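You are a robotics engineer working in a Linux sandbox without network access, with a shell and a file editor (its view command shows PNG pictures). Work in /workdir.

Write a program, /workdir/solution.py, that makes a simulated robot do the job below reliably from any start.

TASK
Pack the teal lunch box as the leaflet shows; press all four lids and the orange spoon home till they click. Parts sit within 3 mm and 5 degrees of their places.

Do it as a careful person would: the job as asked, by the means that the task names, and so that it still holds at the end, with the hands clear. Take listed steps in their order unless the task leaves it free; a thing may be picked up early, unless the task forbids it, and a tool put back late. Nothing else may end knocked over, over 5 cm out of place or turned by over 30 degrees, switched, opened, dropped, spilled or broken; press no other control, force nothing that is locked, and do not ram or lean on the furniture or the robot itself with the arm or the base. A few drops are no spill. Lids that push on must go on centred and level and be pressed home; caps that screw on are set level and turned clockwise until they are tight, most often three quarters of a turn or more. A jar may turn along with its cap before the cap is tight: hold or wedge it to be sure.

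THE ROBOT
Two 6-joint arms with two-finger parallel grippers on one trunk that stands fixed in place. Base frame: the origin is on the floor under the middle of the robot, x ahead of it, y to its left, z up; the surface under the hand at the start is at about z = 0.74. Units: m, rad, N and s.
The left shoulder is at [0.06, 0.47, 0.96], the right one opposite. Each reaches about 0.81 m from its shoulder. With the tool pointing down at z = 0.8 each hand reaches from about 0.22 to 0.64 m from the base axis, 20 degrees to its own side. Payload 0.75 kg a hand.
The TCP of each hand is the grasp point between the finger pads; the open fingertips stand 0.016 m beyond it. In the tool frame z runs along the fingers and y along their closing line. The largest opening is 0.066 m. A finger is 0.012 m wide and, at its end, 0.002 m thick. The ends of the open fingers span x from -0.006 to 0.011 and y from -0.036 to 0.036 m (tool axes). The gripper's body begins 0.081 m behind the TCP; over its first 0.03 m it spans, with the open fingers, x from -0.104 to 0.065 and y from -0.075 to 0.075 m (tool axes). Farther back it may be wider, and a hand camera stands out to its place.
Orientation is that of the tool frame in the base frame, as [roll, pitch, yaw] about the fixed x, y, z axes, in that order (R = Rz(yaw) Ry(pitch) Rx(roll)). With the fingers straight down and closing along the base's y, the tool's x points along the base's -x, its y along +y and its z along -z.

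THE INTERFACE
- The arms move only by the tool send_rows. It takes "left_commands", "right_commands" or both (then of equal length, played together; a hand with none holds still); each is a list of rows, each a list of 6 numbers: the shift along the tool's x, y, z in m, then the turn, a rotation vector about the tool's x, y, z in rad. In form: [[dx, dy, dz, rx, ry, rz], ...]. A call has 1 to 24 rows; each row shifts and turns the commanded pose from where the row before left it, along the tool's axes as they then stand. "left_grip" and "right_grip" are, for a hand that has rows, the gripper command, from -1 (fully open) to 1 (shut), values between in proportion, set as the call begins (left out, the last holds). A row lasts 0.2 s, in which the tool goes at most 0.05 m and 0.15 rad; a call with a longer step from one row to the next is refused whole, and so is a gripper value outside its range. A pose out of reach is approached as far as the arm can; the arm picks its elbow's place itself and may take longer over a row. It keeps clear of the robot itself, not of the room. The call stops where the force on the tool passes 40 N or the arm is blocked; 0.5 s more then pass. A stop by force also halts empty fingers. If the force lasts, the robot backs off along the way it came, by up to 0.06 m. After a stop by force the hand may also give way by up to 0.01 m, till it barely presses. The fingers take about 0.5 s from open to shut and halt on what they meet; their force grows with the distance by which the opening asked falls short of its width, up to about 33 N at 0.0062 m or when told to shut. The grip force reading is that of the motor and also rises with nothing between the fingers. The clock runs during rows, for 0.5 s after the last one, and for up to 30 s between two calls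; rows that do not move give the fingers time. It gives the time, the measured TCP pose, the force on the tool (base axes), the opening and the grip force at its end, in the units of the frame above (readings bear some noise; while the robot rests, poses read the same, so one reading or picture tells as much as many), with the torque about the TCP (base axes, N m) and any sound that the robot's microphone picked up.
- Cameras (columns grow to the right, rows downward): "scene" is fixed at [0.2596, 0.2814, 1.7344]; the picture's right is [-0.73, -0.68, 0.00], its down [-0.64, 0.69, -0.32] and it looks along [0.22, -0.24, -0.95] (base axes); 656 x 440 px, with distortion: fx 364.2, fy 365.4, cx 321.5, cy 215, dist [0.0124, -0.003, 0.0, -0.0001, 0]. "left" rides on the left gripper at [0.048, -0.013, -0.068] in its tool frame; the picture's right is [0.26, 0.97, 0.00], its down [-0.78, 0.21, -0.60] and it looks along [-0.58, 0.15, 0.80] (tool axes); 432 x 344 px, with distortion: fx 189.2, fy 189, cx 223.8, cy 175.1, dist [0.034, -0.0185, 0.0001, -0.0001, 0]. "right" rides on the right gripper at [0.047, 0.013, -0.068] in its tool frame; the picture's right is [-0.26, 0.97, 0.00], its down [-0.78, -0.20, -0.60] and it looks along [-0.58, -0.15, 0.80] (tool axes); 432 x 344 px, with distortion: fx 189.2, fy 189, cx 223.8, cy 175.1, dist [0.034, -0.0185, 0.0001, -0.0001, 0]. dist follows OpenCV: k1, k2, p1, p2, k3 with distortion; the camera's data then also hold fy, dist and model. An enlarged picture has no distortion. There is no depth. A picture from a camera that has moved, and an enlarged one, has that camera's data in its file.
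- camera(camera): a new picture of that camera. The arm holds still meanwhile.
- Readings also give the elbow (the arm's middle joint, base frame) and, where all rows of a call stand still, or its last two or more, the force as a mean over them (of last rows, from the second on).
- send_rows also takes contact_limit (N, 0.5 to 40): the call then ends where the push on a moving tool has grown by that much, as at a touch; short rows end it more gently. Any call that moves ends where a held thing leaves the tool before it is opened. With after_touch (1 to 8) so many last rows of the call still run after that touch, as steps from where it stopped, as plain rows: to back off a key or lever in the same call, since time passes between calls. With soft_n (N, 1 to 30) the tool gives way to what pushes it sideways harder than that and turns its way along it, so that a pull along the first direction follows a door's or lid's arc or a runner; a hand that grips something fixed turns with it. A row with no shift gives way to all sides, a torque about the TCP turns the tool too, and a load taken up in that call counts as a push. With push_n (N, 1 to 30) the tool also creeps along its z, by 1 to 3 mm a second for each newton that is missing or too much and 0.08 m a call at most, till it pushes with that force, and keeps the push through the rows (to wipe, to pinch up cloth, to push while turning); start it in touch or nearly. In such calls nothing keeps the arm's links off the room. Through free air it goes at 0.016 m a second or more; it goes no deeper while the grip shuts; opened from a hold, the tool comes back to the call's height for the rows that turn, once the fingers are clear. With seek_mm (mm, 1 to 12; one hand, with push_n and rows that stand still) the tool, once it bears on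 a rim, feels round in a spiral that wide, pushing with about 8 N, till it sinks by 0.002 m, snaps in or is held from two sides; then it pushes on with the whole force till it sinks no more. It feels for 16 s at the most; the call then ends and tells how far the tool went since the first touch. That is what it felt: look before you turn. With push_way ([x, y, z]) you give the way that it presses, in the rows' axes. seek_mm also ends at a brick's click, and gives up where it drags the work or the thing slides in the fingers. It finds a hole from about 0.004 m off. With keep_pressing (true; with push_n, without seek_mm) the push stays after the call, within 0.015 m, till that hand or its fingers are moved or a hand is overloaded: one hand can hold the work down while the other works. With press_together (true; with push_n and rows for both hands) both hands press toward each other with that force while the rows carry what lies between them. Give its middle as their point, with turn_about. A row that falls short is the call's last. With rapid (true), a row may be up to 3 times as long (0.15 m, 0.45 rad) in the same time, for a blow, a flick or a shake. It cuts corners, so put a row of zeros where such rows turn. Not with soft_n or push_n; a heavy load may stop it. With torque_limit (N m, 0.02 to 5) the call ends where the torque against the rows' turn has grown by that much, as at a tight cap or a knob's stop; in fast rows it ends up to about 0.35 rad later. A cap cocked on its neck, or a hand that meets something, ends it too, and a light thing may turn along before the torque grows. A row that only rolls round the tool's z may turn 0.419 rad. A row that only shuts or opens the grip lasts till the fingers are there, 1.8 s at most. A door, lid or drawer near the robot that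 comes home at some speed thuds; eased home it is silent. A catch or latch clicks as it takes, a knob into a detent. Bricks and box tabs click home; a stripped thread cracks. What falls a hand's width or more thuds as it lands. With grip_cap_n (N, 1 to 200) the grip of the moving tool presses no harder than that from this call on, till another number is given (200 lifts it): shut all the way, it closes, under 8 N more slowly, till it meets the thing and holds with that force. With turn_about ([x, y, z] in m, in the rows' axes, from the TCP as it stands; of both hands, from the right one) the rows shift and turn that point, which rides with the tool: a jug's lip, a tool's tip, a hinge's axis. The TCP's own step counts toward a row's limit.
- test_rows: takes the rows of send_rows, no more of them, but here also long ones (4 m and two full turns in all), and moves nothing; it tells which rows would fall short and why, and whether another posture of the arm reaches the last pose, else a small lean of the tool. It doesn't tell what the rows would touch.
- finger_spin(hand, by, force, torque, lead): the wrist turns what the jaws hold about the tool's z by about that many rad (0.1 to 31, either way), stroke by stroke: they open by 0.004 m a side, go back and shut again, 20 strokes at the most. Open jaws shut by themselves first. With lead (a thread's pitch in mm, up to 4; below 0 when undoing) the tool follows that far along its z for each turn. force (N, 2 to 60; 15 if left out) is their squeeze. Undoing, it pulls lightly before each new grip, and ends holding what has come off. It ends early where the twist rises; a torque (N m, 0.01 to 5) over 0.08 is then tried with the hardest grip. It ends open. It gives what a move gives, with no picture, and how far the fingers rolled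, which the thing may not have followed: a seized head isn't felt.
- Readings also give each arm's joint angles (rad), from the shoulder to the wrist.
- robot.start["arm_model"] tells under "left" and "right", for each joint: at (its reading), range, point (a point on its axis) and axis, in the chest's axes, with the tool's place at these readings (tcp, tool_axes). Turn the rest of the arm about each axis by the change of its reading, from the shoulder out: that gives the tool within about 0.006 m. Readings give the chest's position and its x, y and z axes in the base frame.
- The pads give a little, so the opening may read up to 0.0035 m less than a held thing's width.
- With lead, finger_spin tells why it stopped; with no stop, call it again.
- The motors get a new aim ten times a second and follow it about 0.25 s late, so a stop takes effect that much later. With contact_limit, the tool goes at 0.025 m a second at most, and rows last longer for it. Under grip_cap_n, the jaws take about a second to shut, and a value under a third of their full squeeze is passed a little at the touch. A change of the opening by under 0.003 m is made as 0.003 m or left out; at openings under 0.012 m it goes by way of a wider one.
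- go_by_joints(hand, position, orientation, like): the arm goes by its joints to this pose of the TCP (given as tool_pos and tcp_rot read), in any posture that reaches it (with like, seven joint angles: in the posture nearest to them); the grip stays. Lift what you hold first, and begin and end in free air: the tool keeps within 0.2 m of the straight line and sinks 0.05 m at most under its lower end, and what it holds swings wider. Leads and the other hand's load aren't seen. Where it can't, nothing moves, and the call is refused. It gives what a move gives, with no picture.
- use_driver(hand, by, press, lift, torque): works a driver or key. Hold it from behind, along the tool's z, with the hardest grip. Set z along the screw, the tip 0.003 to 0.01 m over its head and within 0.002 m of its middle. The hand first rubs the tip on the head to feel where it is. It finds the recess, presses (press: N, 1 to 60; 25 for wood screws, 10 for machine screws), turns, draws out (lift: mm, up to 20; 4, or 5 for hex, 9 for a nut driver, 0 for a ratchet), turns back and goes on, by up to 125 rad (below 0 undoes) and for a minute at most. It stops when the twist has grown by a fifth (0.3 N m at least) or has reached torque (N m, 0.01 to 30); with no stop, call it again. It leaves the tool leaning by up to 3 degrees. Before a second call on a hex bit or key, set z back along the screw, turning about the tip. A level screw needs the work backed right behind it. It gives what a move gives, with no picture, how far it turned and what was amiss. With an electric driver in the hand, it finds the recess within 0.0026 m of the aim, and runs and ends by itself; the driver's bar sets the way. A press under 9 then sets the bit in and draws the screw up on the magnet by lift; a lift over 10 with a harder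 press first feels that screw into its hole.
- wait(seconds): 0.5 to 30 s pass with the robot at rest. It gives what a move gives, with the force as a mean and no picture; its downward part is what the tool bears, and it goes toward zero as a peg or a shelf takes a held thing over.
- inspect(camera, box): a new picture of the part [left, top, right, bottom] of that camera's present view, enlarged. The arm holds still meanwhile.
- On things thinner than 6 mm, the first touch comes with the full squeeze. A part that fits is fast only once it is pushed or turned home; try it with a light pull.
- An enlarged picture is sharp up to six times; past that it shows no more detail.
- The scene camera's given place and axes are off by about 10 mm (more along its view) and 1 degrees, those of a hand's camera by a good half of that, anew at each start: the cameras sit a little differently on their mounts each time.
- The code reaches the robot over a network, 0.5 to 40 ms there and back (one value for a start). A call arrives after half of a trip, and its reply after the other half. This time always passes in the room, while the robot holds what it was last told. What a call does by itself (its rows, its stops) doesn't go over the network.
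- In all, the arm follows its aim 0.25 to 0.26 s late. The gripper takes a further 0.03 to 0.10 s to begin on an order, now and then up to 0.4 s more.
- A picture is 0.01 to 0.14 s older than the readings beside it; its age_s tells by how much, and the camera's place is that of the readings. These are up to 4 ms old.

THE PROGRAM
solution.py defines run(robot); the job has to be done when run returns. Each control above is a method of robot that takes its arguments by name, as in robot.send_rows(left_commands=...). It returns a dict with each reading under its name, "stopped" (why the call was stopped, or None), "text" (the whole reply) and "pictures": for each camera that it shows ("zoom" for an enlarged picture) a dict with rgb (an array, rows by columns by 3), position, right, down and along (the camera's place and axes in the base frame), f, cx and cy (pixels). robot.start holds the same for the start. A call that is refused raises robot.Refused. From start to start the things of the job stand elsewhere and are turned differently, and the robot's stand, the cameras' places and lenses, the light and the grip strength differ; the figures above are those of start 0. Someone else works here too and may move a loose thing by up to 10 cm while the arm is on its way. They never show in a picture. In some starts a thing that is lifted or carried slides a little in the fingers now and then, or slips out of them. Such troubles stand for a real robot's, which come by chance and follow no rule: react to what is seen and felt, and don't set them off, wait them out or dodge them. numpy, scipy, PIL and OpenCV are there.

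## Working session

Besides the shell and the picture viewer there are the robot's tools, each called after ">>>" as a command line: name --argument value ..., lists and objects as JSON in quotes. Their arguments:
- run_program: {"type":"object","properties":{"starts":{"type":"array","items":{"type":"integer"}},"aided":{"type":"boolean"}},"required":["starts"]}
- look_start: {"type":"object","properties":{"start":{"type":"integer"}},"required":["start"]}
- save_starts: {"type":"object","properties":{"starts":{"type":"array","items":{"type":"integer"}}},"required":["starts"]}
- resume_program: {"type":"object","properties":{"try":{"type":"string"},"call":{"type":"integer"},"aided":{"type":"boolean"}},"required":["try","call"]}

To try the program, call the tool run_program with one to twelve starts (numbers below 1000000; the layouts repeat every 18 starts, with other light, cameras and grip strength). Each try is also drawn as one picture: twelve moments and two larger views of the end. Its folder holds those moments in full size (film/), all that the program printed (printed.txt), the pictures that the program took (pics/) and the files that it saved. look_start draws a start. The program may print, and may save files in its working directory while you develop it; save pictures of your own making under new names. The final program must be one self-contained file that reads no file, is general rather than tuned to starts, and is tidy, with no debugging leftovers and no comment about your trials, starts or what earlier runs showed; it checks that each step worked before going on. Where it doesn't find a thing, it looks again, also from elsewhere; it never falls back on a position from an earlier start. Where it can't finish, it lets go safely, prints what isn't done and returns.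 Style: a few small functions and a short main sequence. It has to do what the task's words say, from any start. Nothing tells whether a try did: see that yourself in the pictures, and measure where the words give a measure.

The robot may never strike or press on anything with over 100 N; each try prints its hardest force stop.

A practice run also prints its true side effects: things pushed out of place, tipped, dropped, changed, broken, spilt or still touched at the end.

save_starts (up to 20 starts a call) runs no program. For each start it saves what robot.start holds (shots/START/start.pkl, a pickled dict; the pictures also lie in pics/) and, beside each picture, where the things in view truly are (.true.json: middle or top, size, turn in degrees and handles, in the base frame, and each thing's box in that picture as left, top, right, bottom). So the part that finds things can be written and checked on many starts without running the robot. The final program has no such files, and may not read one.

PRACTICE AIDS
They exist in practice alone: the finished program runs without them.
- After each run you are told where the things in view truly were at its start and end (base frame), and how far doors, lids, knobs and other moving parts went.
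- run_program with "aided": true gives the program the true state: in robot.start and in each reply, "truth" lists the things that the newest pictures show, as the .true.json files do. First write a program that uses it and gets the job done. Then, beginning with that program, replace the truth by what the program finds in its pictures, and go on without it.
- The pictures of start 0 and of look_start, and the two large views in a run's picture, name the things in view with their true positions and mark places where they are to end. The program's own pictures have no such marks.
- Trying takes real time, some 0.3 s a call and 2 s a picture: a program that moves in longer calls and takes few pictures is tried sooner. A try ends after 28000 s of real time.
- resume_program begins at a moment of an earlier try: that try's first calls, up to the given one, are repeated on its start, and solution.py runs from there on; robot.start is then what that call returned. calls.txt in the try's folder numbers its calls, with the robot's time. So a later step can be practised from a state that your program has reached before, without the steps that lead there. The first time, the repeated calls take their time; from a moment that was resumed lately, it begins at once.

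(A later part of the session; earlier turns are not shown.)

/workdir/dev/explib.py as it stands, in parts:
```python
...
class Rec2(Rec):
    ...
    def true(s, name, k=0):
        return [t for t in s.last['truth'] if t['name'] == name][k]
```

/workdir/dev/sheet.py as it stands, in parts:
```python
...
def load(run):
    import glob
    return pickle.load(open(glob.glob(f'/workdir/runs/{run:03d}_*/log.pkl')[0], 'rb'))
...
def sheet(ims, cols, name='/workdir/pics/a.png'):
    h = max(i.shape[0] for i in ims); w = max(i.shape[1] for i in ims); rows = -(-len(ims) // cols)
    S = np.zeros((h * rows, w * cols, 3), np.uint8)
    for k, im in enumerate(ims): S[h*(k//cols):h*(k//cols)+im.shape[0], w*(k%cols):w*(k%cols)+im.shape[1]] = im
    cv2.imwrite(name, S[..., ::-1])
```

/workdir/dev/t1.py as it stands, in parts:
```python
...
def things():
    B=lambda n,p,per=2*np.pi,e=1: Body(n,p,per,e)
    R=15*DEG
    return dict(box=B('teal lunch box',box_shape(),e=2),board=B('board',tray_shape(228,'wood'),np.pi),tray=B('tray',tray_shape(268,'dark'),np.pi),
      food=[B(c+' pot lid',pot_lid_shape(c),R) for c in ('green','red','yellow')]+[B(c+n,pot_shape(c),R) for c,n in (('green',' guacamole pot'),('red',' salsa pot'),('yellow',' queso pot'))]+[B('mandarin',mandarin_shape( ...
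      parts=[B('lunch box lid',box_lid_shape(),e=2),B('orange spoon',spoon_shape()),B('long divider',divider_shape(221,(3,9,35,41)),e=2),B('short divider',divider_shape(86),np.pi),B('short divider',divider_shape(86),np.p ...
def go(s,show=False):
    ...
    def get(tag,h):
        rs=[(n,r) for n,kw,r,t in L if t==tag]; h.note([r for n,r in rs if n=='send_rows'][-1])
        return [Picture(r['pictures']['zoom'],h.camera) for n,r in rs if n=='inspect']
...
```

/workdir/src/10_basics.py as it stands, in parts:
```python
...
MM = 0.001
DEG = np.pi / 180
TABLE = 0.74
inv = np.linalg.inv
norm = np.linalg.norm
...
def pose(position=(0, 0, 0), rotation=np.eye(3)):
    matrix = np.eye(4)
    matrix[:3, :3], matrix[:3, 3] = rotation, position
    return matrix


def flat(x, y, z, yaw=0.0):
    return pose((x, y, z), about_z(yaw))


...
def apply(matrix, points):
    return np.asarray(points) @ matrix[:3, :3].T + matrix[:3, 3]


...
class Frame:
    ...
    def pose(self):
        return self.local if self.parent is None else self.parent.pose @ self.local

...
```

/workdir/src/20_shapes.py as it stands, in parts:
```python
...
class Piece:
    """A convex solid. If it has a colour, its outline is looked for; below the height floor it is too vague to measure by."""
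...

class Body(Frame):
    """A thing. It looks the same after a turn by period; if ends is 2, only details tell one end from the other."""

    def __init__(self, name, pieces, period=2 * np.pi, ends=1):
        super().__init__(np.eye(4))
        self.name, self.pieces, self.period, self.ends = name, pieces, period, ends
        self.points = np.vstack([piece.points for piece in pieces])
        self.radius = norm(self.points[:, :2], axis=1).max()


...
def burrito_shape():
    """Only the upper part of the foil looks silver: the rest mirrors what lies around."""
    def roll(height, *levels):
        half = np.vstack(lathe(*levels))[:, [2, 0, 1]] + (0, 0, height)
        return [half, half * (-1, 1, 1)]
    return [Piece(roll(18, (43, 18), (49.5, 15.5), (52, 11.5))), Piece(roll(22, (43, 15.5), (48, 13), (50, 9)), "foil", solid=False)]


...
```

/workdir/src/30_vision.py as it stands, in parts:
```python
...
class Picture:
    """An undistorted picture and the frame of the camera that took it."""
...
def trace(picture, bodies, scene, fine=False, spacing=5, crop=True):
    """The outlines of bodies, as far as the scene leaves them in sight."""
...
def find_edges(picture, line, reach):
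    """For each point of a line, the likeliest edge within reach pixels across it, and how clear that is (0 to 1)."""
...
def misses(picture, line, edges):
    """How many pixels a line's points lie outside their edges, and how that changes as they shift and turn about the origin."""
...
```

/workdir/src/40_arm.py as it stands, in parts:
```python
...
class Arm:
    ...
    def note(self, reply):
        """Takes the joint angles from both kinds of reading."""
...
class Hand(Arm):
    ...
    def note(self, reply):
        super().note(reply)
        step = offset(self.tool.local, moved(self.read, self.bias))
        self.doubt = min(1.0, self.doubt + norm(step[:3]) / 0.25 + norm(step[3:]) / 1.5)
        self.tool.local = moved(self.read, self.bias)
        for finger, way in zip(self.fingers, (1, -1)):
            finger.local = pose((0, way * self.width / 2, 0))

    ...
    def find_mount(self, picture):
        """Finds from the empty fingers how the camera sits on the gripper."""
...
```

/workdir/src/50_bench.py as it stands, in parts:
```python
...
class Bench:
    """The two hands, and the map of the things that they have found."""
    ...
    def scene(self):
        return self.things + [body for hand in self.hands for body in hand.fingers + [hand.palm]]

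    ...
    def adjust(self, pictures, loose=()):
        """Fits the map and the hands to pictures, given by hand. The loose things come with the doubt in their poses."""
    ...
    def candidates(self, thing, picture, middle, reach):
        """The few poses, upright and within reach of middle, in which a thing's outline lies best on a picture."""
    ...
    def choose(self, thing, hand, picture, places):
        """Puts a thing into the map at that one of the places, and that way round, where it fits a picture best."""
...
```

```bash
cd /workdir; cat dev/w.py dev/t1.py dev/rec.py mk p
```

```text
# offline helpers on top of the real sources
import sys, glob, pickle, time, json, os
sys.path.insert(0, '/workdir/dev')
from sheet import load, pic, mosaic, sheet
for f in sorted(glob.glob('/workdir/src/*.py')): exec(compile(open(f).read(), f, 'exec'))
np.set_printoptions(precision=2, suppress=True, linewidth=200)
U = spread(1, 1, 1, 1, 1, 1)
def given(p): return pose(p['position'], Rotation.from_matrix(np.array([p['right'], p['down'], p['along']]).T).as_matrix())
def draw(P, bodies, scene, k=1, reach=2, gamma=0.7):
    im = (255 * (np.clip(P.rgb, 0, 255) / 255) ** gamma).astype(np.uint8)
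    im = cv2.resize(im, None, fx=k, fy=k, interpolation=cv2.INTER_CUBIC)
    for l in trace(P, bodies, scene, fine=True):
        e, c = find_edges(P, l, reach); m = misses(P, l, e)[0]; px = P.project(apply(l.body.pose, l.points))[0]
        for u, mm, cc in zip(px, m, c):
            col = (0, 255, 0) if cc > 0 and abs(mm) < 0.6 else (255, 255, 0) if cc > 0 and abs(mm) < 1.3 else (255, 0, 0) if cc > 0 else (255, 0, 255)
            cv2.circle(im, tuple(np.round(((u + .5) * k - .5) * 8).astype(int)), 7, col, -1, cv2.LINE_AA, 3)
    return im
def ms(M): return ' '.join(f'{b.name[:9]}:{m.share:.2f}/{m.count}' for b, m in M.items() if m.count)
def at(b, x, y, z, yaw=0): b.local = flat(x, y, z, yaw * DEG); return b
from w import *
def things():
    B=lambda n,p,per=2*np.pi,e=1: Body(n,p,per,e)
    R=15*DEG
    return dict(box=B('teal lunch box',box_shape(),e=2),board=B('board',tray_shape(228,'wood'),np.pi),tray=B('tray',tray_shape(268,'dark'),np.pi),
      food=[B(c+' pot lid',pot_lid_shape(c),R) for c in ('green','red','yellow')]+[B(c+n,pot_shape(c),R) for c,n in (('green',' guacamole pot'),('red',' salsa pot'),('yellow',' queso pot'))]+[B('mandarin',mandarin_shape(),R),B('blue ice pack',ice_shape(),np.pi),B('foil burrito',burrito_shape(),np.pi),B('foil burrito',burrito_shape(),np.pi)],
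      parts=[B('lunch box lid',box_lid_shape(),e=2),B('orange spoon',spoon_shape()),B('long divider',divider_shape(221,(3,9,35,41)),e=2),B('short divider',divider_shape(86),np.pi),B('short divider',divider_shape(86),np.pi)])
def go(s,show=False):
    L=pickle.load(open(f'runs/011_start{s}/log.pkl','rb'))
    class F: start=L[0][2]
    b=Bench(F); T=things(); ims=[]; out=[]; t0=time.process_time()
    def get(tag,h):
        rs=[(n,r) for n,kw,r,t in L if t==tag]; h.note([r for n,r in rs if n=='send_rows'][-1])
        return [Picture(r['pictures']['zoom'],h.camera) for n,r in rs if n=='inspect']
    def loc(t,h,P,mid,reach):
        ok=b.choose(t,h,P,b.candidates(t,P,np.array(mid),reach))
        if not ok: out.append('MISSING '+t.name)
    def rep(h,P):
        M=b.adjust({h:P}); ims.append(draw(P,b.things+h.fingers,b.scene())); 
        if show: print(ms(M),h.bias/U)
        return M
    l,r=b.hands
    P,=get('wideL',l); c=l.camera.local; l.find_mount(P); out.append(f'L{l.mount_known} {offset(c,l.camera.local)/U}')
    loc(T['board'],l,P,(.47,.2,TABLE),.3); loc(T['box'],l,P,(.47,.2,TABLE),.3); rep(l,P)
    W,P=get('board',l); b.adjust({l:P})
    for t in T['food']: loc(t,l,P,T['board'].pose[:3,3],.19)
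    M=rep(l,P); out.append('min %.2f'%min(M[t].share for t in T['food'] if t in M))
    W,P=get('boxL',l); b.adjust({l:P}); y=yaw_of(T['box'].local); b.choose(T['box'],l,P,[T['box'].local]); rep(l,P); out.append('flip %d'%round(wrap(yaw_of(T['box'].local)-y)/np.pi))
    W,P=get('watchL',l); rep(l,P)
    P,=get('wideR',r); c=r.camera.local; r.find_mount(P); out.append(f'R{r.mount_known} {offset(c,r.camera.local)/U}'); b.adjust({r:P})
    loc(T['tray'],r,P,T['box'].pose[:3,3]-(0,.25,0),.2); rep(r,P)
    W,P=get('tray',r); b.adjust({r:P})
    for t in T['parts']: loc(t,r,P,T['tray'].pose[:3,3],.19)
    M=rep(r,P); out.append('min %.2f'%min(M[t].share for t in T['parts'] if t in M))
    W,P=get('watchR',r); rep(r,P)
    tr=L[0][2]['truth']+[t for n,kw,x,_ in L for t in x.get('truth',[])]; A=[];Bq=[];Y=[];N=[]
    for t in b.things:
        c=[x for x in tr if x['name']==t.name]
        if c:
            x=min(c,key=lambda x:norm(t.pose[:2,3]-x['centre'][:2])); A.append(apply(t.pose,(0,-.002*(t.name=='long divider'),0))[:2]); Bq.append(x['centre'][:2]); Y.append((yaw_of(t.pose)-x['yaw']*DEG,t.period)); N.append(t.name)
    A=np.array(A)@(1,1j); Bq=np.array(Bq)@(1,1j); rot=((A-A.mean())*np.conj(Bq-Bq.mean())).sum(); sc=abs(rot)/(abs(Bq-Bq.mean())**2).sum(); rot/=abs(rot); E=abs(A-A.mean()-rot*(Bq-Bq.mean()))*1000
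    Y=[wrap(y-np.angle(rot),p)/DEG*(p>1) for y,p in Y]
    print(s,' | '.join(out)); print('   shift',np.round((A-Bq).mean()*1000,1),'rot %.1f scale %.3f'%(np.angle(rot)/DEG,sc),'err rms %.1f max %.1f %s'%(np.sqrt((E**2).mean()),E.max(),N[E.argmax()]),'yaw max %.1f %s'%(np.abs(Y).max(),N[np.abs(Y).argmax()]),'t %.1f'%(time.process_time()-t0))
    if show: sheet(ims,4)
    return b

import pickle, time
np.set_printoptions(precision=2, suppress=True, linewidth=220)
LOG = open('log.txt', 'w')
def say(*a): print(*a, file=LOG, flush=True)
class Tap:
    """records every call"""
    def __init__(s, robot):
        s.r = robot; s.start = robot.start; s.Refused = robot.Refused; s.log = [('start', {}, dict(robot.start), None)]; s.tag = None; s.truth = robot.start.get('truth')
    def __getattr__(s, name):
        def f(**kw):
            r = getattr(s.r, name)(**kw); s.log.append((name, kw, r, s.tag)); s.truth = r.get('truth', s.truth); return r
        return f
    def save(s): pickle.dump(s.log, open('log.pkl', 'wb'))
def extra(r): return {k: v for k, v in r.items() if v is not None and k not in ('text', 'truth', 'pictures', 'chest position', 'chest axes') and not any(w in k for w in ('_tool_pos', '_tcp_rot', '_moment', '_joint an', '_elbow', 'allow'))}
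U = spread(1, 1, 1, 1, 1, 1)

def run(robot):
    R = Tap(robot)
    try: main(R)
    finally: R.save()
#!/bin/bash
# mk dev/x.py : solution.py = sources + recorder + experiment
cd /workdir; cat src/*.py dev/rec.py "$@" > solution.py; python3 -m py_compile solution.py
#!/bin/bash
# runs python from stdin with dev/v.py loaded; removes the old picture first
cd /workdir; rm -f pics/a.png; { echo "import sys; sys.path.insert(0,'/workdir/dev')"; cat; } > /tmp/a$$.py; OMP_NUM_THREADS=1 python3 /tmp/a$$.py; rm /tmp/a$$.py
```

```bash
cd /workdir; python3 - <<'EOF'
import re
s=open('src/20_shapes.py').read()
s=s.replace('''class Body(Frame):''','''class Mirror(Piece):
    """A solid that mirrors what lies around it, so that it has no outline of its own."""

    def hides(self, eye, points):
        return np.zeros(len(points), bool)


class Body(Frame):''')
s=s.replace('''    """Only the upper part of the foil looks silver: the rest mirrors what lies around."""
''','''    """Only the upper part of the foil looks silver."""
''')
s=s.replace('''[Piece(roll(18, (43, 18), (49.5, 15.5), (52, 11.5))), Piece(roll(22, (43, 15.5), (48, 13), (50, 9)), "foil", solid=False)]''','''[Mirror(roll(18, (43, 18), (49.5, 15.5), (52, 11.5))), Piece(roll(21, (43, 15), (48, 13), (50, 9)), "foil")]''')
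open('src/20_shapes.py','w').write(s)
EOF
./p <<'EOF'
from t1 import *
for s in (3,4,7,8,10,13,15,17,2,5):
    try: go(s, show=False)
    except Exception as e: print(s,'ERR',repr(e))
EOF
```

```text
3 LTrue [-1.27 -0.41  2.84  0.22 -0.09 -0.49] | min 0.67 | flip 0 | RTrue [ 0.97 -5.1   4.37 -0.17 -0.01  0.44] | min 0.80
   shift (10.2+16.6j) rot 0.7 scale 1.002 err rms 1.1 max 2.2 green guacamole pot yaw max 1.0 orange spoon t 7.5
4 LTrue [-3.8  -1.39 -9.29 -0.09 -0.1   0.12] | min 0.57 | flip 0 | RTrue [-5.23 -3.8   2.67  0.03 -0.02 -0.  ] | min 0.64
   shift (5.2+13.1j) rot -6.6 scale 1.039 err rms 71.4 max 200.4 foil burrito yaw max 83.5 short divider t 8.5
7 LTrue [10.37 -0.81 -2.5  -0.16  0.06  0.17] | MISSING blue ice pack | min 0.71 | flip 0 | RTrue [  3.33   8.36 -12.56  -0.11  -0.03  -0.02] | min 0.79
   shift (-11.6-37.5j) rot -1.2 scale 1.002 err rms 2.2 max 5.8 foil burrito yaw max 3.0 short divider t 8.0
8 LTrue [-2.85  0.31  3.53 -0.11 -0.11  0.15] | min 0.64 | flip 0 | RTrue [ 3.25  4.31  2.73 -0.31  0.16  0.2 ] | min 0.69
   shift (-12.6-14j) rot -4.0 scale 1.003 err rms 51.6 max 181.9 short divider yaw max 85.5 short divider t 8.2
10 LTrue [-1.99 -3.61 -0.72 -0.1   0.08  0.35] | MISSING blue ice pack | MISSING foil burrito | min 0.58 | flip 0 | RTrue [ 2.92  3.79  1.01 -0.12 -0.02  0.11] | min 0.75
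   shift (-55.7-16.9j) rot -10.0 scale 1.020 err rms 72.3 max 168.0 short divider yaw max 79.2 short divider t 7.0
13 LTrue [-9.59 -4.91 -0.99  0.25 -0.16 -0.03] | min 0.74 | flip 0 | RTrue [-0.62  6.19  4.41 -0.22 -0.07  0.25] | min 0.65
   shift (-11-20.7j) rot -4.0 scale 1.014 err rms 44.6 max 158.5 short divider yaw max 86.0 short divider t 7.5
15 LTrue [ 5.62  0.12 -4.21 -0.27  0.02  0.45] | min 0.36 | flip 0 | RTrue [-3.44 -5.01  2.85 -0.04 -0.04  0.06] | min 0.71
   shift (-9.4+0.5j) rot 2.2 scale 0.984 err rms 27.0 max 103.5 foil burrito yaw max 36.2 foil burrito t 8.6
17 LTrue [ 3.48  1.52 -0.25 -0.11  0.07  0.19] | min 0.62 | flip 0 | RTrue [ 2.62  1.63 -1.89  0.1  -0.05 -0.03] | MISSING short divider | MISSING short divider | min 0.85
   shift (-12.2-22.1j) rot 0.4 scale 1.000 err rms 2.4 max 5.6 foil burrito yaw max 4.5 foil burrito t 8.4
2 LTrue [ 1.84  0.13 -1.88 -0.02 -0.03  0.08] | MISSING teal lunch box | min 0.76 | flip -1 | RTrue [-0.18 -3.56 -7.07 -0.26 -0.03  0.41] | min 0.79
   shift (10.1+1.3j) rot -0.4 scale 0.999 err rms 2.4 max 4.0 blue ice pack yaw max 1.3 foil burrito t 7.6
5 LTrue [-9.76  6.02  0.08  0.1  -0.06 -0.56] | min 0.61 | flip 0 | RTrue [-5.28 -0.87  7.59 -0.34 -0.03  0.46] | MISSING short divider | min 0.82
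   shift (-12.6+0.8j) rot 0.9 scale 0.997 err rms 2.8 max 5.8 foil burrito yaw max 1.5 foil burrito t 8.2
```

```bash
cd /workdir; ./p <<'EOF'
from t1 import *
go(10, show=True)
EOF
```

```text
board:0.85/64 teal lunc:0.83/26 [-8.56 -2.41  6.8   0.42 -0.39 -0.1 ]
board:0.88/103 green pot:0.88/28 red pot l:0.75/28 yellow po:0.82/29 green gua:0.62/25 red salsa:0.72/25 yellow qu:0.83/25 mandarin:0.80/31 foil burr:0.58/46 [-8.92 -2.81  3.83  1.33 -0.15 -0.36]
board:0.78/41 teal lunc:0.86/69 red pot l:0.83/25 green gua:0.81/39 [-16.86  -5.57   2.37   1.2   -1.31   0.12]
board:0.63/58 teal lunc:0.90/48 red pot l:0.58/29 mandarin:0.72/53 [-23.05  -9.62  -2.98   2.3   -2.06  -1.42]
board:0.91/41 teal lunc:0.87/27 green pot:0.79/15 red pot l:0.79/15 yellow po:0.80/16 green gua:0.71/13 red salsa:0.79/15 yellow qu:0.78/14 mandarin:0.60/16 foil burr:0.33/17 tray:0.93/70 [-16.56  -7.7    5.54   0.4    1.11  -0.6 ]
teal lunc:0.57/10 tray:0.83/152 lunch box:0.89/207 orange sp:0.90/44 long divi:0.90/35 short div:0.76/25 short div:0.75/20 [-22.8   -9.28   1.01   0.84   0.5   -0.93]
board:0.86/68 teal lunc:0.90/48 green pot:0.82/18 red pot l:0.65/13 yellow po:0.81/17 green gua:0.80/21 red salsa:0.79/15 yellow qu:0.82/18 mandarin:0.63/23 foil burr:0.22/23 tray:0.93/55 lunch box:0.92/44 long divi:0.62/12 [-19.63 -13.65   4.     1.35   1.21  -1.52]
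10 LTrue [-1.99 -3.61 -0.72 -0.1   0.08  0.35] | MISSING blue ice pack | MISSING foil burrito | min 0.58 | flip 0 | RTrue [ 2.92  3.79  1.01 -0.12 -0.02  0.11] | min 0.75
   shift (-55.7-16.9j) rot -10.0 scale 1.020 err rms 72.3 max 168.0 short divider yaw max 79.2 short divider t 8.2
```

View /workdir/pics/a.png

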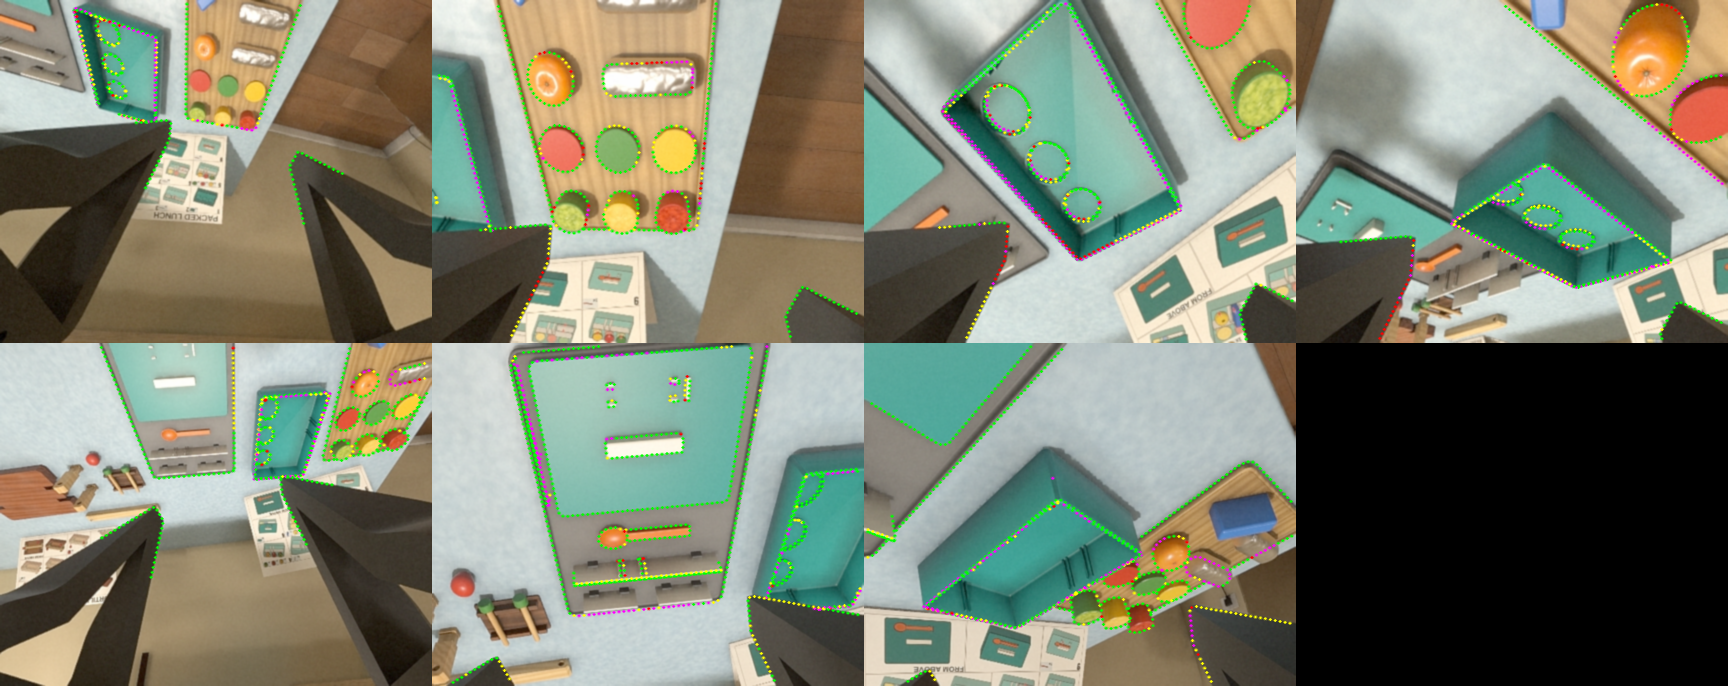

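```bash
cd /workdir; ./p <<'EOF'
from t1 import *
ims=[]
for s in (3,4,7,8,10,13,15,17,2,5):
    L=pickle.load(open(f'runs/011_start{s}/log.pkl','rb'))
    rs=[r for n,kw,r,t in L if t=='tray' and n=='inspect']
    ims.append(rs[1]['pictures']['zoom']['rgb'])
    print(s, [ (kw) for n,kw,r,t in L if t=='tray' and n=='inspect'][1], rs[1]['pictures']['zoom']['rgb'].shape)
sheet(ims,4)
EOF
cat dev/e7.py
```

```text
3 {'camera': 'right', 'box': [119, 0, 346, 181]} (343, 432, 3)
4 {'camera': 'right', 'box': [125, 0, 352, 181]} (343, 432, 3)
7 {'camera': 'right', 'box': [117, 0, 343, 180]} (343, 432, 3)
8 {'camera': 'right', 'box': [120, 0, 342, 177]} (343, 432, 3)
10 {'camera': 'right', 'box': [119, 0, 342, 178]} (343, 432, 3)
13 {'camera': 'right', 'box': [117, 0, 342, 179]} (343, 432, 3)
15 {'camera': 'right', 'box': [116, 0, 343, 180]} (343, 432, 3)
17 {'camera': 'right', 'box': [115, 0, 340, 179]} (343, 432, 3)
2 {'camera': 'right', 'box': [118, 0, 343, 179]} (343, 432, 3)
5 {'camera': 'right', 'box': [116, 0, 340, 178]} (343, 432, 3)
def main(R):
    H = {s: Hand(R, s) for s in ('left', 'right')}
    T = {t['name']: t for t in R.start['truth']}
    box = np.array(T['teal lunch box']['centre']); lid = np.array(T['lunch box lid']['centre'])
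    board = np.array([box[0] - .03, lid[1] + .535, .75]); tray = lid + (.085, 0, 0)
    def shot(h, tag, spot, d, el, be, half=None):
        R.tag = tag; g = h.view(spot, d, el * DEG, be * DEG); say(tag, h.joints(g), h.slack(h.joints(g)))
        ok = h.go(g); say(ok, offset(g, h.tool.pose) / U, h.lead * 1000)
        h.picture()
        if half: h.picture(spot + grid(half + (0,), half + (1,)))
    l, r = H['left'], H['right']
    shot(l, 'wideL', np.array([.47, .2, .75]), .55, 65, 0)
    shot(l, 'board', board, .55, 65, -10, (.19, .13))
    shot(l, 'boxL', box, .45, 68, -45, (.14, .14))
    shot(l, 'watchL', box - (.1, 0, 0), .45, 36, -60, (.14, .14))
    shot(r, 'wideR', box - (.03, .14, 0), .55, 65, 10)
    shot(r, 'tray', tray, .55, 62, 10, (.19, .15))
    shot(r, 'watchR', box - (.1, 0, 0), .45, 36, 60, (.14, .14))
    R.tag = 'scene'; R.camera(camera='scene')
```

View /workdir/pics/a.png

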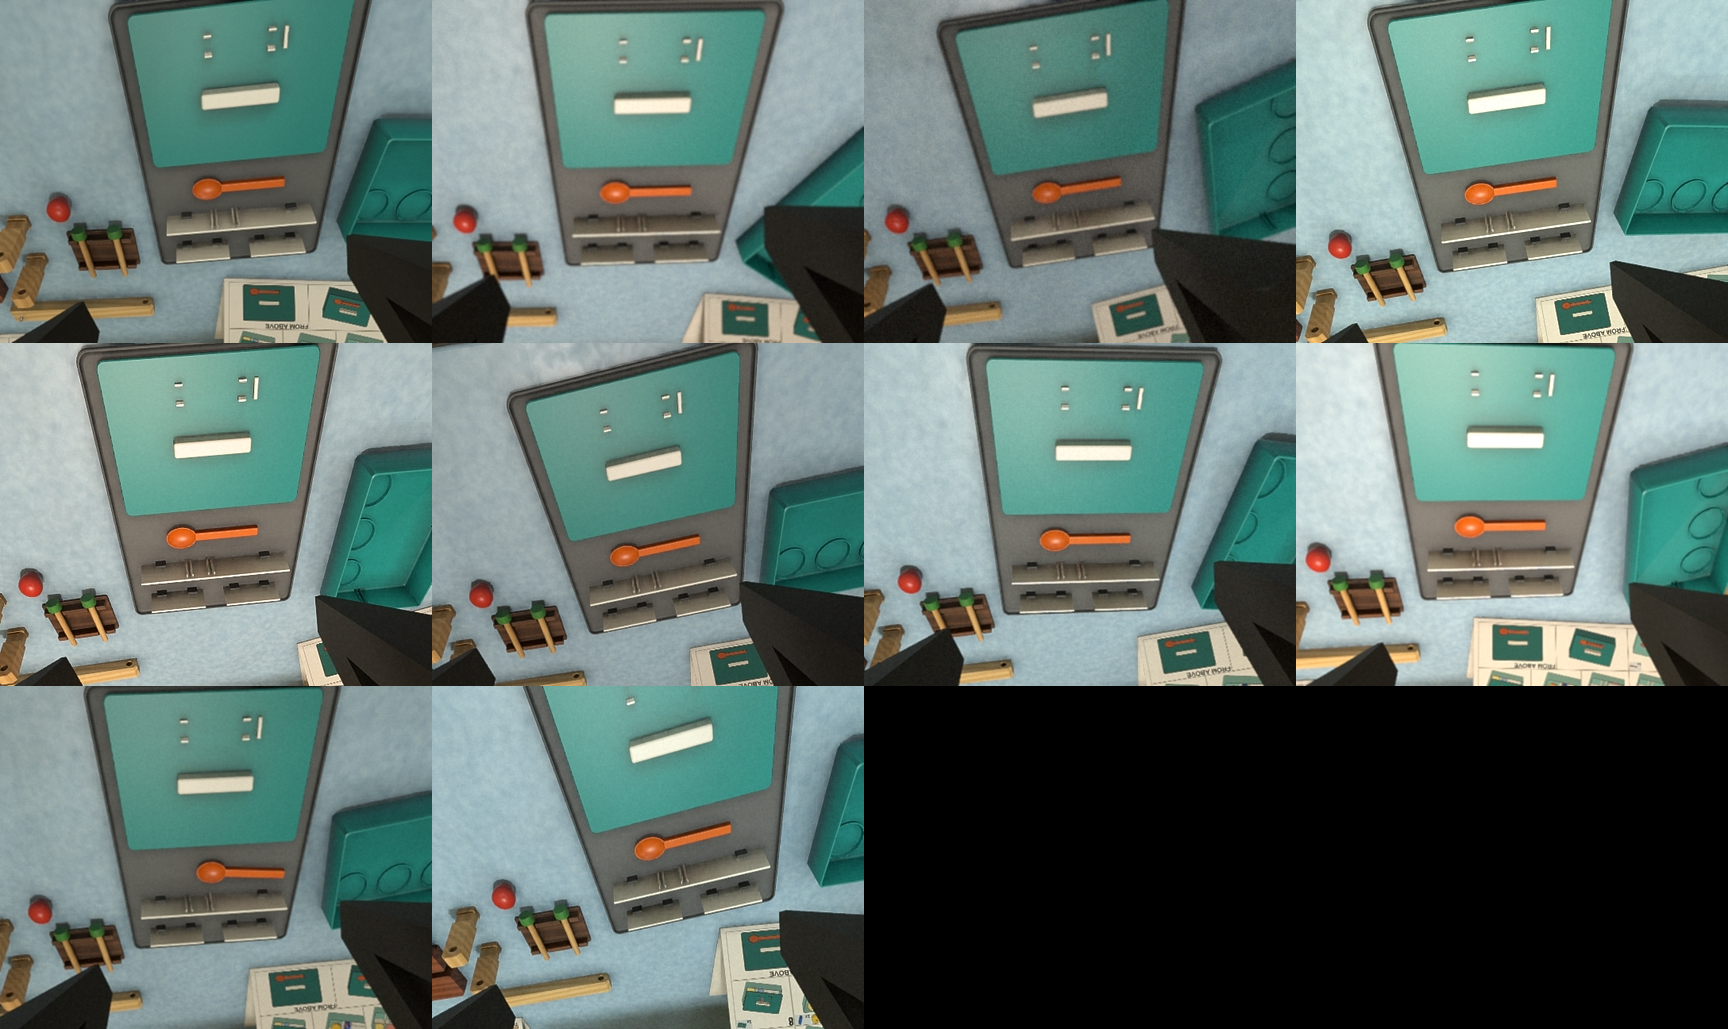

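```bash
cd /workdir; ./p <<'EOF'
from t1 import *
for s in (3,4,7,8,10,13,15,17,2,5):
    L=pickle.load(open(f'runs/011_start{s}/log.pkl','rb'))
    first={}
    for i,(n,kw,r,t) in enumerate(L):
        seen={}
        for x in r.get('truth',[]) or []:
            if x['name'] in ('foil burrito','short divider'): continue
            c=np.array(x['centre'])
            if x['name'] in first and norm(first[x['name']]-c)>0.002: print(s,i,t,r.get('time'),x['name'],(c-first[x['name']])*1000,x['yaw'])
            first[x['name']]=c
print()
for s in range(18):
    st=pickle.load(open(f'shots/{s}/start.pkl','rb'))
    tr=json.load(open(glob.glob(f'shots/{s}/pics/*scene.true.json')[0]))
    tr=tr if isinstance(tr,list) else tr.get('things',tr)
    d=[x for x in tr if x['name']=='long divider']
    if not d: print(s,'none'); continue
    d=d[0]; F=flat(*d['centre'],d['yaw']*DEG)
    print(s,d['yaw'],[(x['name'][:7],tuple(np.round(apply(inv(F),x['centre'])[:2]*1000,1).tolist()),round(x['yaw']-d['yaw'],1)) for x in tr if x['name'] in('short divider','lunch box lid','orange spoon')])
EOF
```

```text
0 -85.0 [('short d', (-60.2, 57.5), 0.0), ('short d', (60.1, 56.0), 0.0), ('lunch b', (-2.3, -163.4), 0.0), ('orange ', (-0.8, -44.1), 0.0)]
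1 -87.0 [('short d', (-61.1, 56.3), 0.0), ('short d', (59.1, 58.0), 0.0), ('lunch b', (0.5, -163.2), 0.0), ('orange ', (-0.3, -44.0), 0.0)]
2 -93.0 [('short d', (-60.1, 56.9), 0.0), ('short d', (60.1, 57.2), 0.0), ('lunch b', (0.5, -163.2), 0.0), ('orange ', (-43.0, -39.3), -5.0)]
3 -87.0 [('short d', (-60.1, 57.2), 0.0), ('short d', (60.0, 55.9), 0.0), ('lunch b', (-0.5, -163.2), 0.0), ('orange ', (-0.3, -44.0), 0.0)]
4 -89.0 [('short d', (-60.0, 56.1), 0.0), ('short d', (60.0, 57.0), 0.0), ('lunch b', (1.2, -163.0), 0.0), ('orange ', (1.2, -44.0), 0.0)]
5 -86.0 [('short d', (-60.1, 57.3), 0.0), ('short d', (60.0, 55.9), 0.0), ('lunch b', (-1.4, -163.3), 0.0), ('orange ', (-0.1, -44.1), 0.0)]
6 -94.0 [('short d', (-60.1, 56.9), 0.0), ('short d', (60.1, 57.3), 0.0), ('lunch b', (-0.7, -162.4), 0.0), ('orange ', (0.1, -44.1), 0.0)]
7 -87.0 [('short d', (-59.1, 57.2), 0.0), ('short d', (61.0, 55.9), 0.0), ('lunch b', (-0.5, -163.2), 0.0), ('orange ', (-0.3, -44.0), 0.0)]
8 -92.0 [('short d', (-60.0, 56.9), 0.0), ('short d', (60.0, 57.1), 0.0), ('lunch b', (-0.3, -163.1), 0.0), ('orange ', (-0.5, -44.0), 0.0)]
9 -92.0 [('short d', (-60.0, 56.9), 0.0), ('short d', (60.0, 57.1), 0.0), ('lunch b', (0.7, -163.1), 0.0), ('orange ', (0.5, -44.0), 0.0)]
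10 -94.0 [('short d', (-60.1, 56.9), 0.0), ('short d', (59.1, 57.3), 0.0), ('lunch b', (1.3, -162.3), 0.0), ('orange ', (1.1, -44.0), 0.0)]
11 -92.0 [('short d', (-60.0, 56.9), 0.0), ('short d', (59.0, 57.1), 0.0), ('lunch b', (-0.3, -163.1), 0.0), ('orange ', (-0.5, -44.0), 0.0)]
12 -87.0 [('short d', (-60.1, 56.2), 0.0), ('short d', (59.1, 57.0), 0.0), ('lunch b', (1.5, -163.3), 0.0), ('orange ', (0.7, -44.1), 0.0)]
13 -86.0 [('short d', (-60.1, 57.3), 0.0), ('short d', (60.1, 56.9), 0.0), ('lunch b', (-1.3, -162.3), 0.0), ('orange ', (-0.1, -44.1), 0.0)]
14 -89.0 [('short d', (-60.0, 56.1), 0.0), ('short d', (60.0, 57.0), 0.0), ('lunch b', (1.2, -163.0), 0.0), ('orange ', (0.2, -44.0), 0.0)]
15 -96.0 [('short d', (-59.3, 57.1), 0.0), ('short d', (60.4, 56.6), 0.0), ('lunch b', (0.0, -162.9), 0.0), ('orange ', (0.6, -44.2), 0.0)]
16 -91.0 [('short d', (-60.0, 57.0), 0.0), ('short d', (60.0, 56.1), 0.0), ('lunch b', (-1.2, -163.0), 0.0), ('orange ', (-0.2, -44.0), 0.0)]
17 -91.0 [('short d', (-60.0, 57.0), 0.0), ('short d', (60.0, 57.1), 0.0), ('lunch b', (-1.2, -163.0), 0.0), ('orange ', (-0.2, -44.0), 0.0)]
```

```bash
cd /workdir; ./p <<'EOF'
from t1 import *
import t1
# tray / board size: mean signed miss per side, and where the long divider stands on the tray
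acc={}
for s in (3,4,7,8,10,13,15,17,5):
    L=pickle.load(open(f'runs/011_start{s}/log.pkl','rb'))
    class F: start=L[0][2]
    b=Bench(F); T=things()
    def get(tag,h):
        rs=[(n,r) for n,kw,r,t in L if t==tag]; h.note([r for n,r in rs if n=='send_rows'][-1])
        return [Picture(r['pictures']['zoom'],h.camera) for n,r in rs if n=='inspect']
    l,r=b.hands
    P,=get('wideR',r); r.find_mount(P)
    for t in (T['tray'],T['box']): b.choose(t,r,P,b.candidates(t,P,np.array((.47,-.1,TABLE)),.3))
    W,P=get('tray',r); b.adjust({r:P})
    for t in T['parts'][:3]: b.choose(t,r,P,b.candidates(t,P,T['tray'].pose[:3,3],.19))
    for _ in range(3): b.adjust({r:P})
    t=T['tray']
    if t.pose[0,1]<0: t.local=t.local@flat(0,0,0,np.pi)
    out=[]
    for ln in trace(P,[t],b.scene()):
        e,c=find_edges(P,ln,6); m,sl=misses(P,ln,e)
        for nm,ax,sg,h in (('+x',0,1,134),('-x',0,-1,134),('+y',1,1,175),('-y',1,-1,175)):
            k=(ln.points[:,ax]*sg>h*MM-.5*MM)&(c>0)
            if k.sum()>5: out.append(f'{nm} {np.median(m[k]/(sl[k,:3]@t.pose[:3,ax]*sg))*1000:.1f} z{ln.points[k,2].mean()*1000:.0f}')
    print(s,out,[(inv(t.pose)@x.pose)[:2,3]*1000 for x in T['parts'][:3]])
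EOF
```

```text
3 ['+x -0.2 z9', '-x -0.1 z9', '+y 2.9 z9'] [array([  0.18, -81.09]), array([ 1.99, 37.51]), array([ 1.78, 83.89])]
4 ['+x 0.0 z9', '-x -0.0 z9', '+y 6.7 z9', '-y 0.0 z1'] [array([  0.03, -88.38]), array([ 1.04, 30.59]), array([-0.63, 77.84])]
7 ['+x -0.0 z9', '-x -0.1 z9', '+y 7.4 z9', '-y 0.0 z1'] [array([ -0.28, -84.57]), array([ 0.54, 35.15]), array([-0.64, 82.41])]
8 ['+x -0.0 z9', '-x -0.2 z9', '+y 5.7 z9', '-y -0.1 z1'] [array([ -0.86, -84.56]), array([ 0.3 , 35.29]), array([-1.07, 81.97])]
10 ['+x -0.1 z9', '-x -0.3 z9', '+y 9.4 z9', '-y 0.0 z1'] [array([ -0.74, -88.16]), array([ 0.46, 31.59]), array([121.73, -34.65])]
13 ['+x -0.1 z9', '-x -0.0 z9', '+y 4.3 z9', '-y -0.0 z1'] [array([ -1.15, -88.58]), array([-0.25, 33.09]), array([118.9 , -23.73])]
15 ['+x -0.1 z9', '-x -0.1 z9', '+y 6.7 z9', '-y -0.1 z1'] [array([ -0.44, -83.57]), array([ 0.73, 36.3 ]), array([-0.71, 82.79])]
17 ['+x 0.0 z9', '-x -0.0 z9', '+y -0.3 z9'] [array([ -0.49, -76.53]), array([ 0.39, 42.92]), array([-0.52, 89.73])]
5 ['+x -0.1 z9', '-x -0.2 z9', '+y 6.6 z9'] [array([ -0.76, -82.94]), array([ 0.38, 36.17]), array([-0.71, 82.76])]
```

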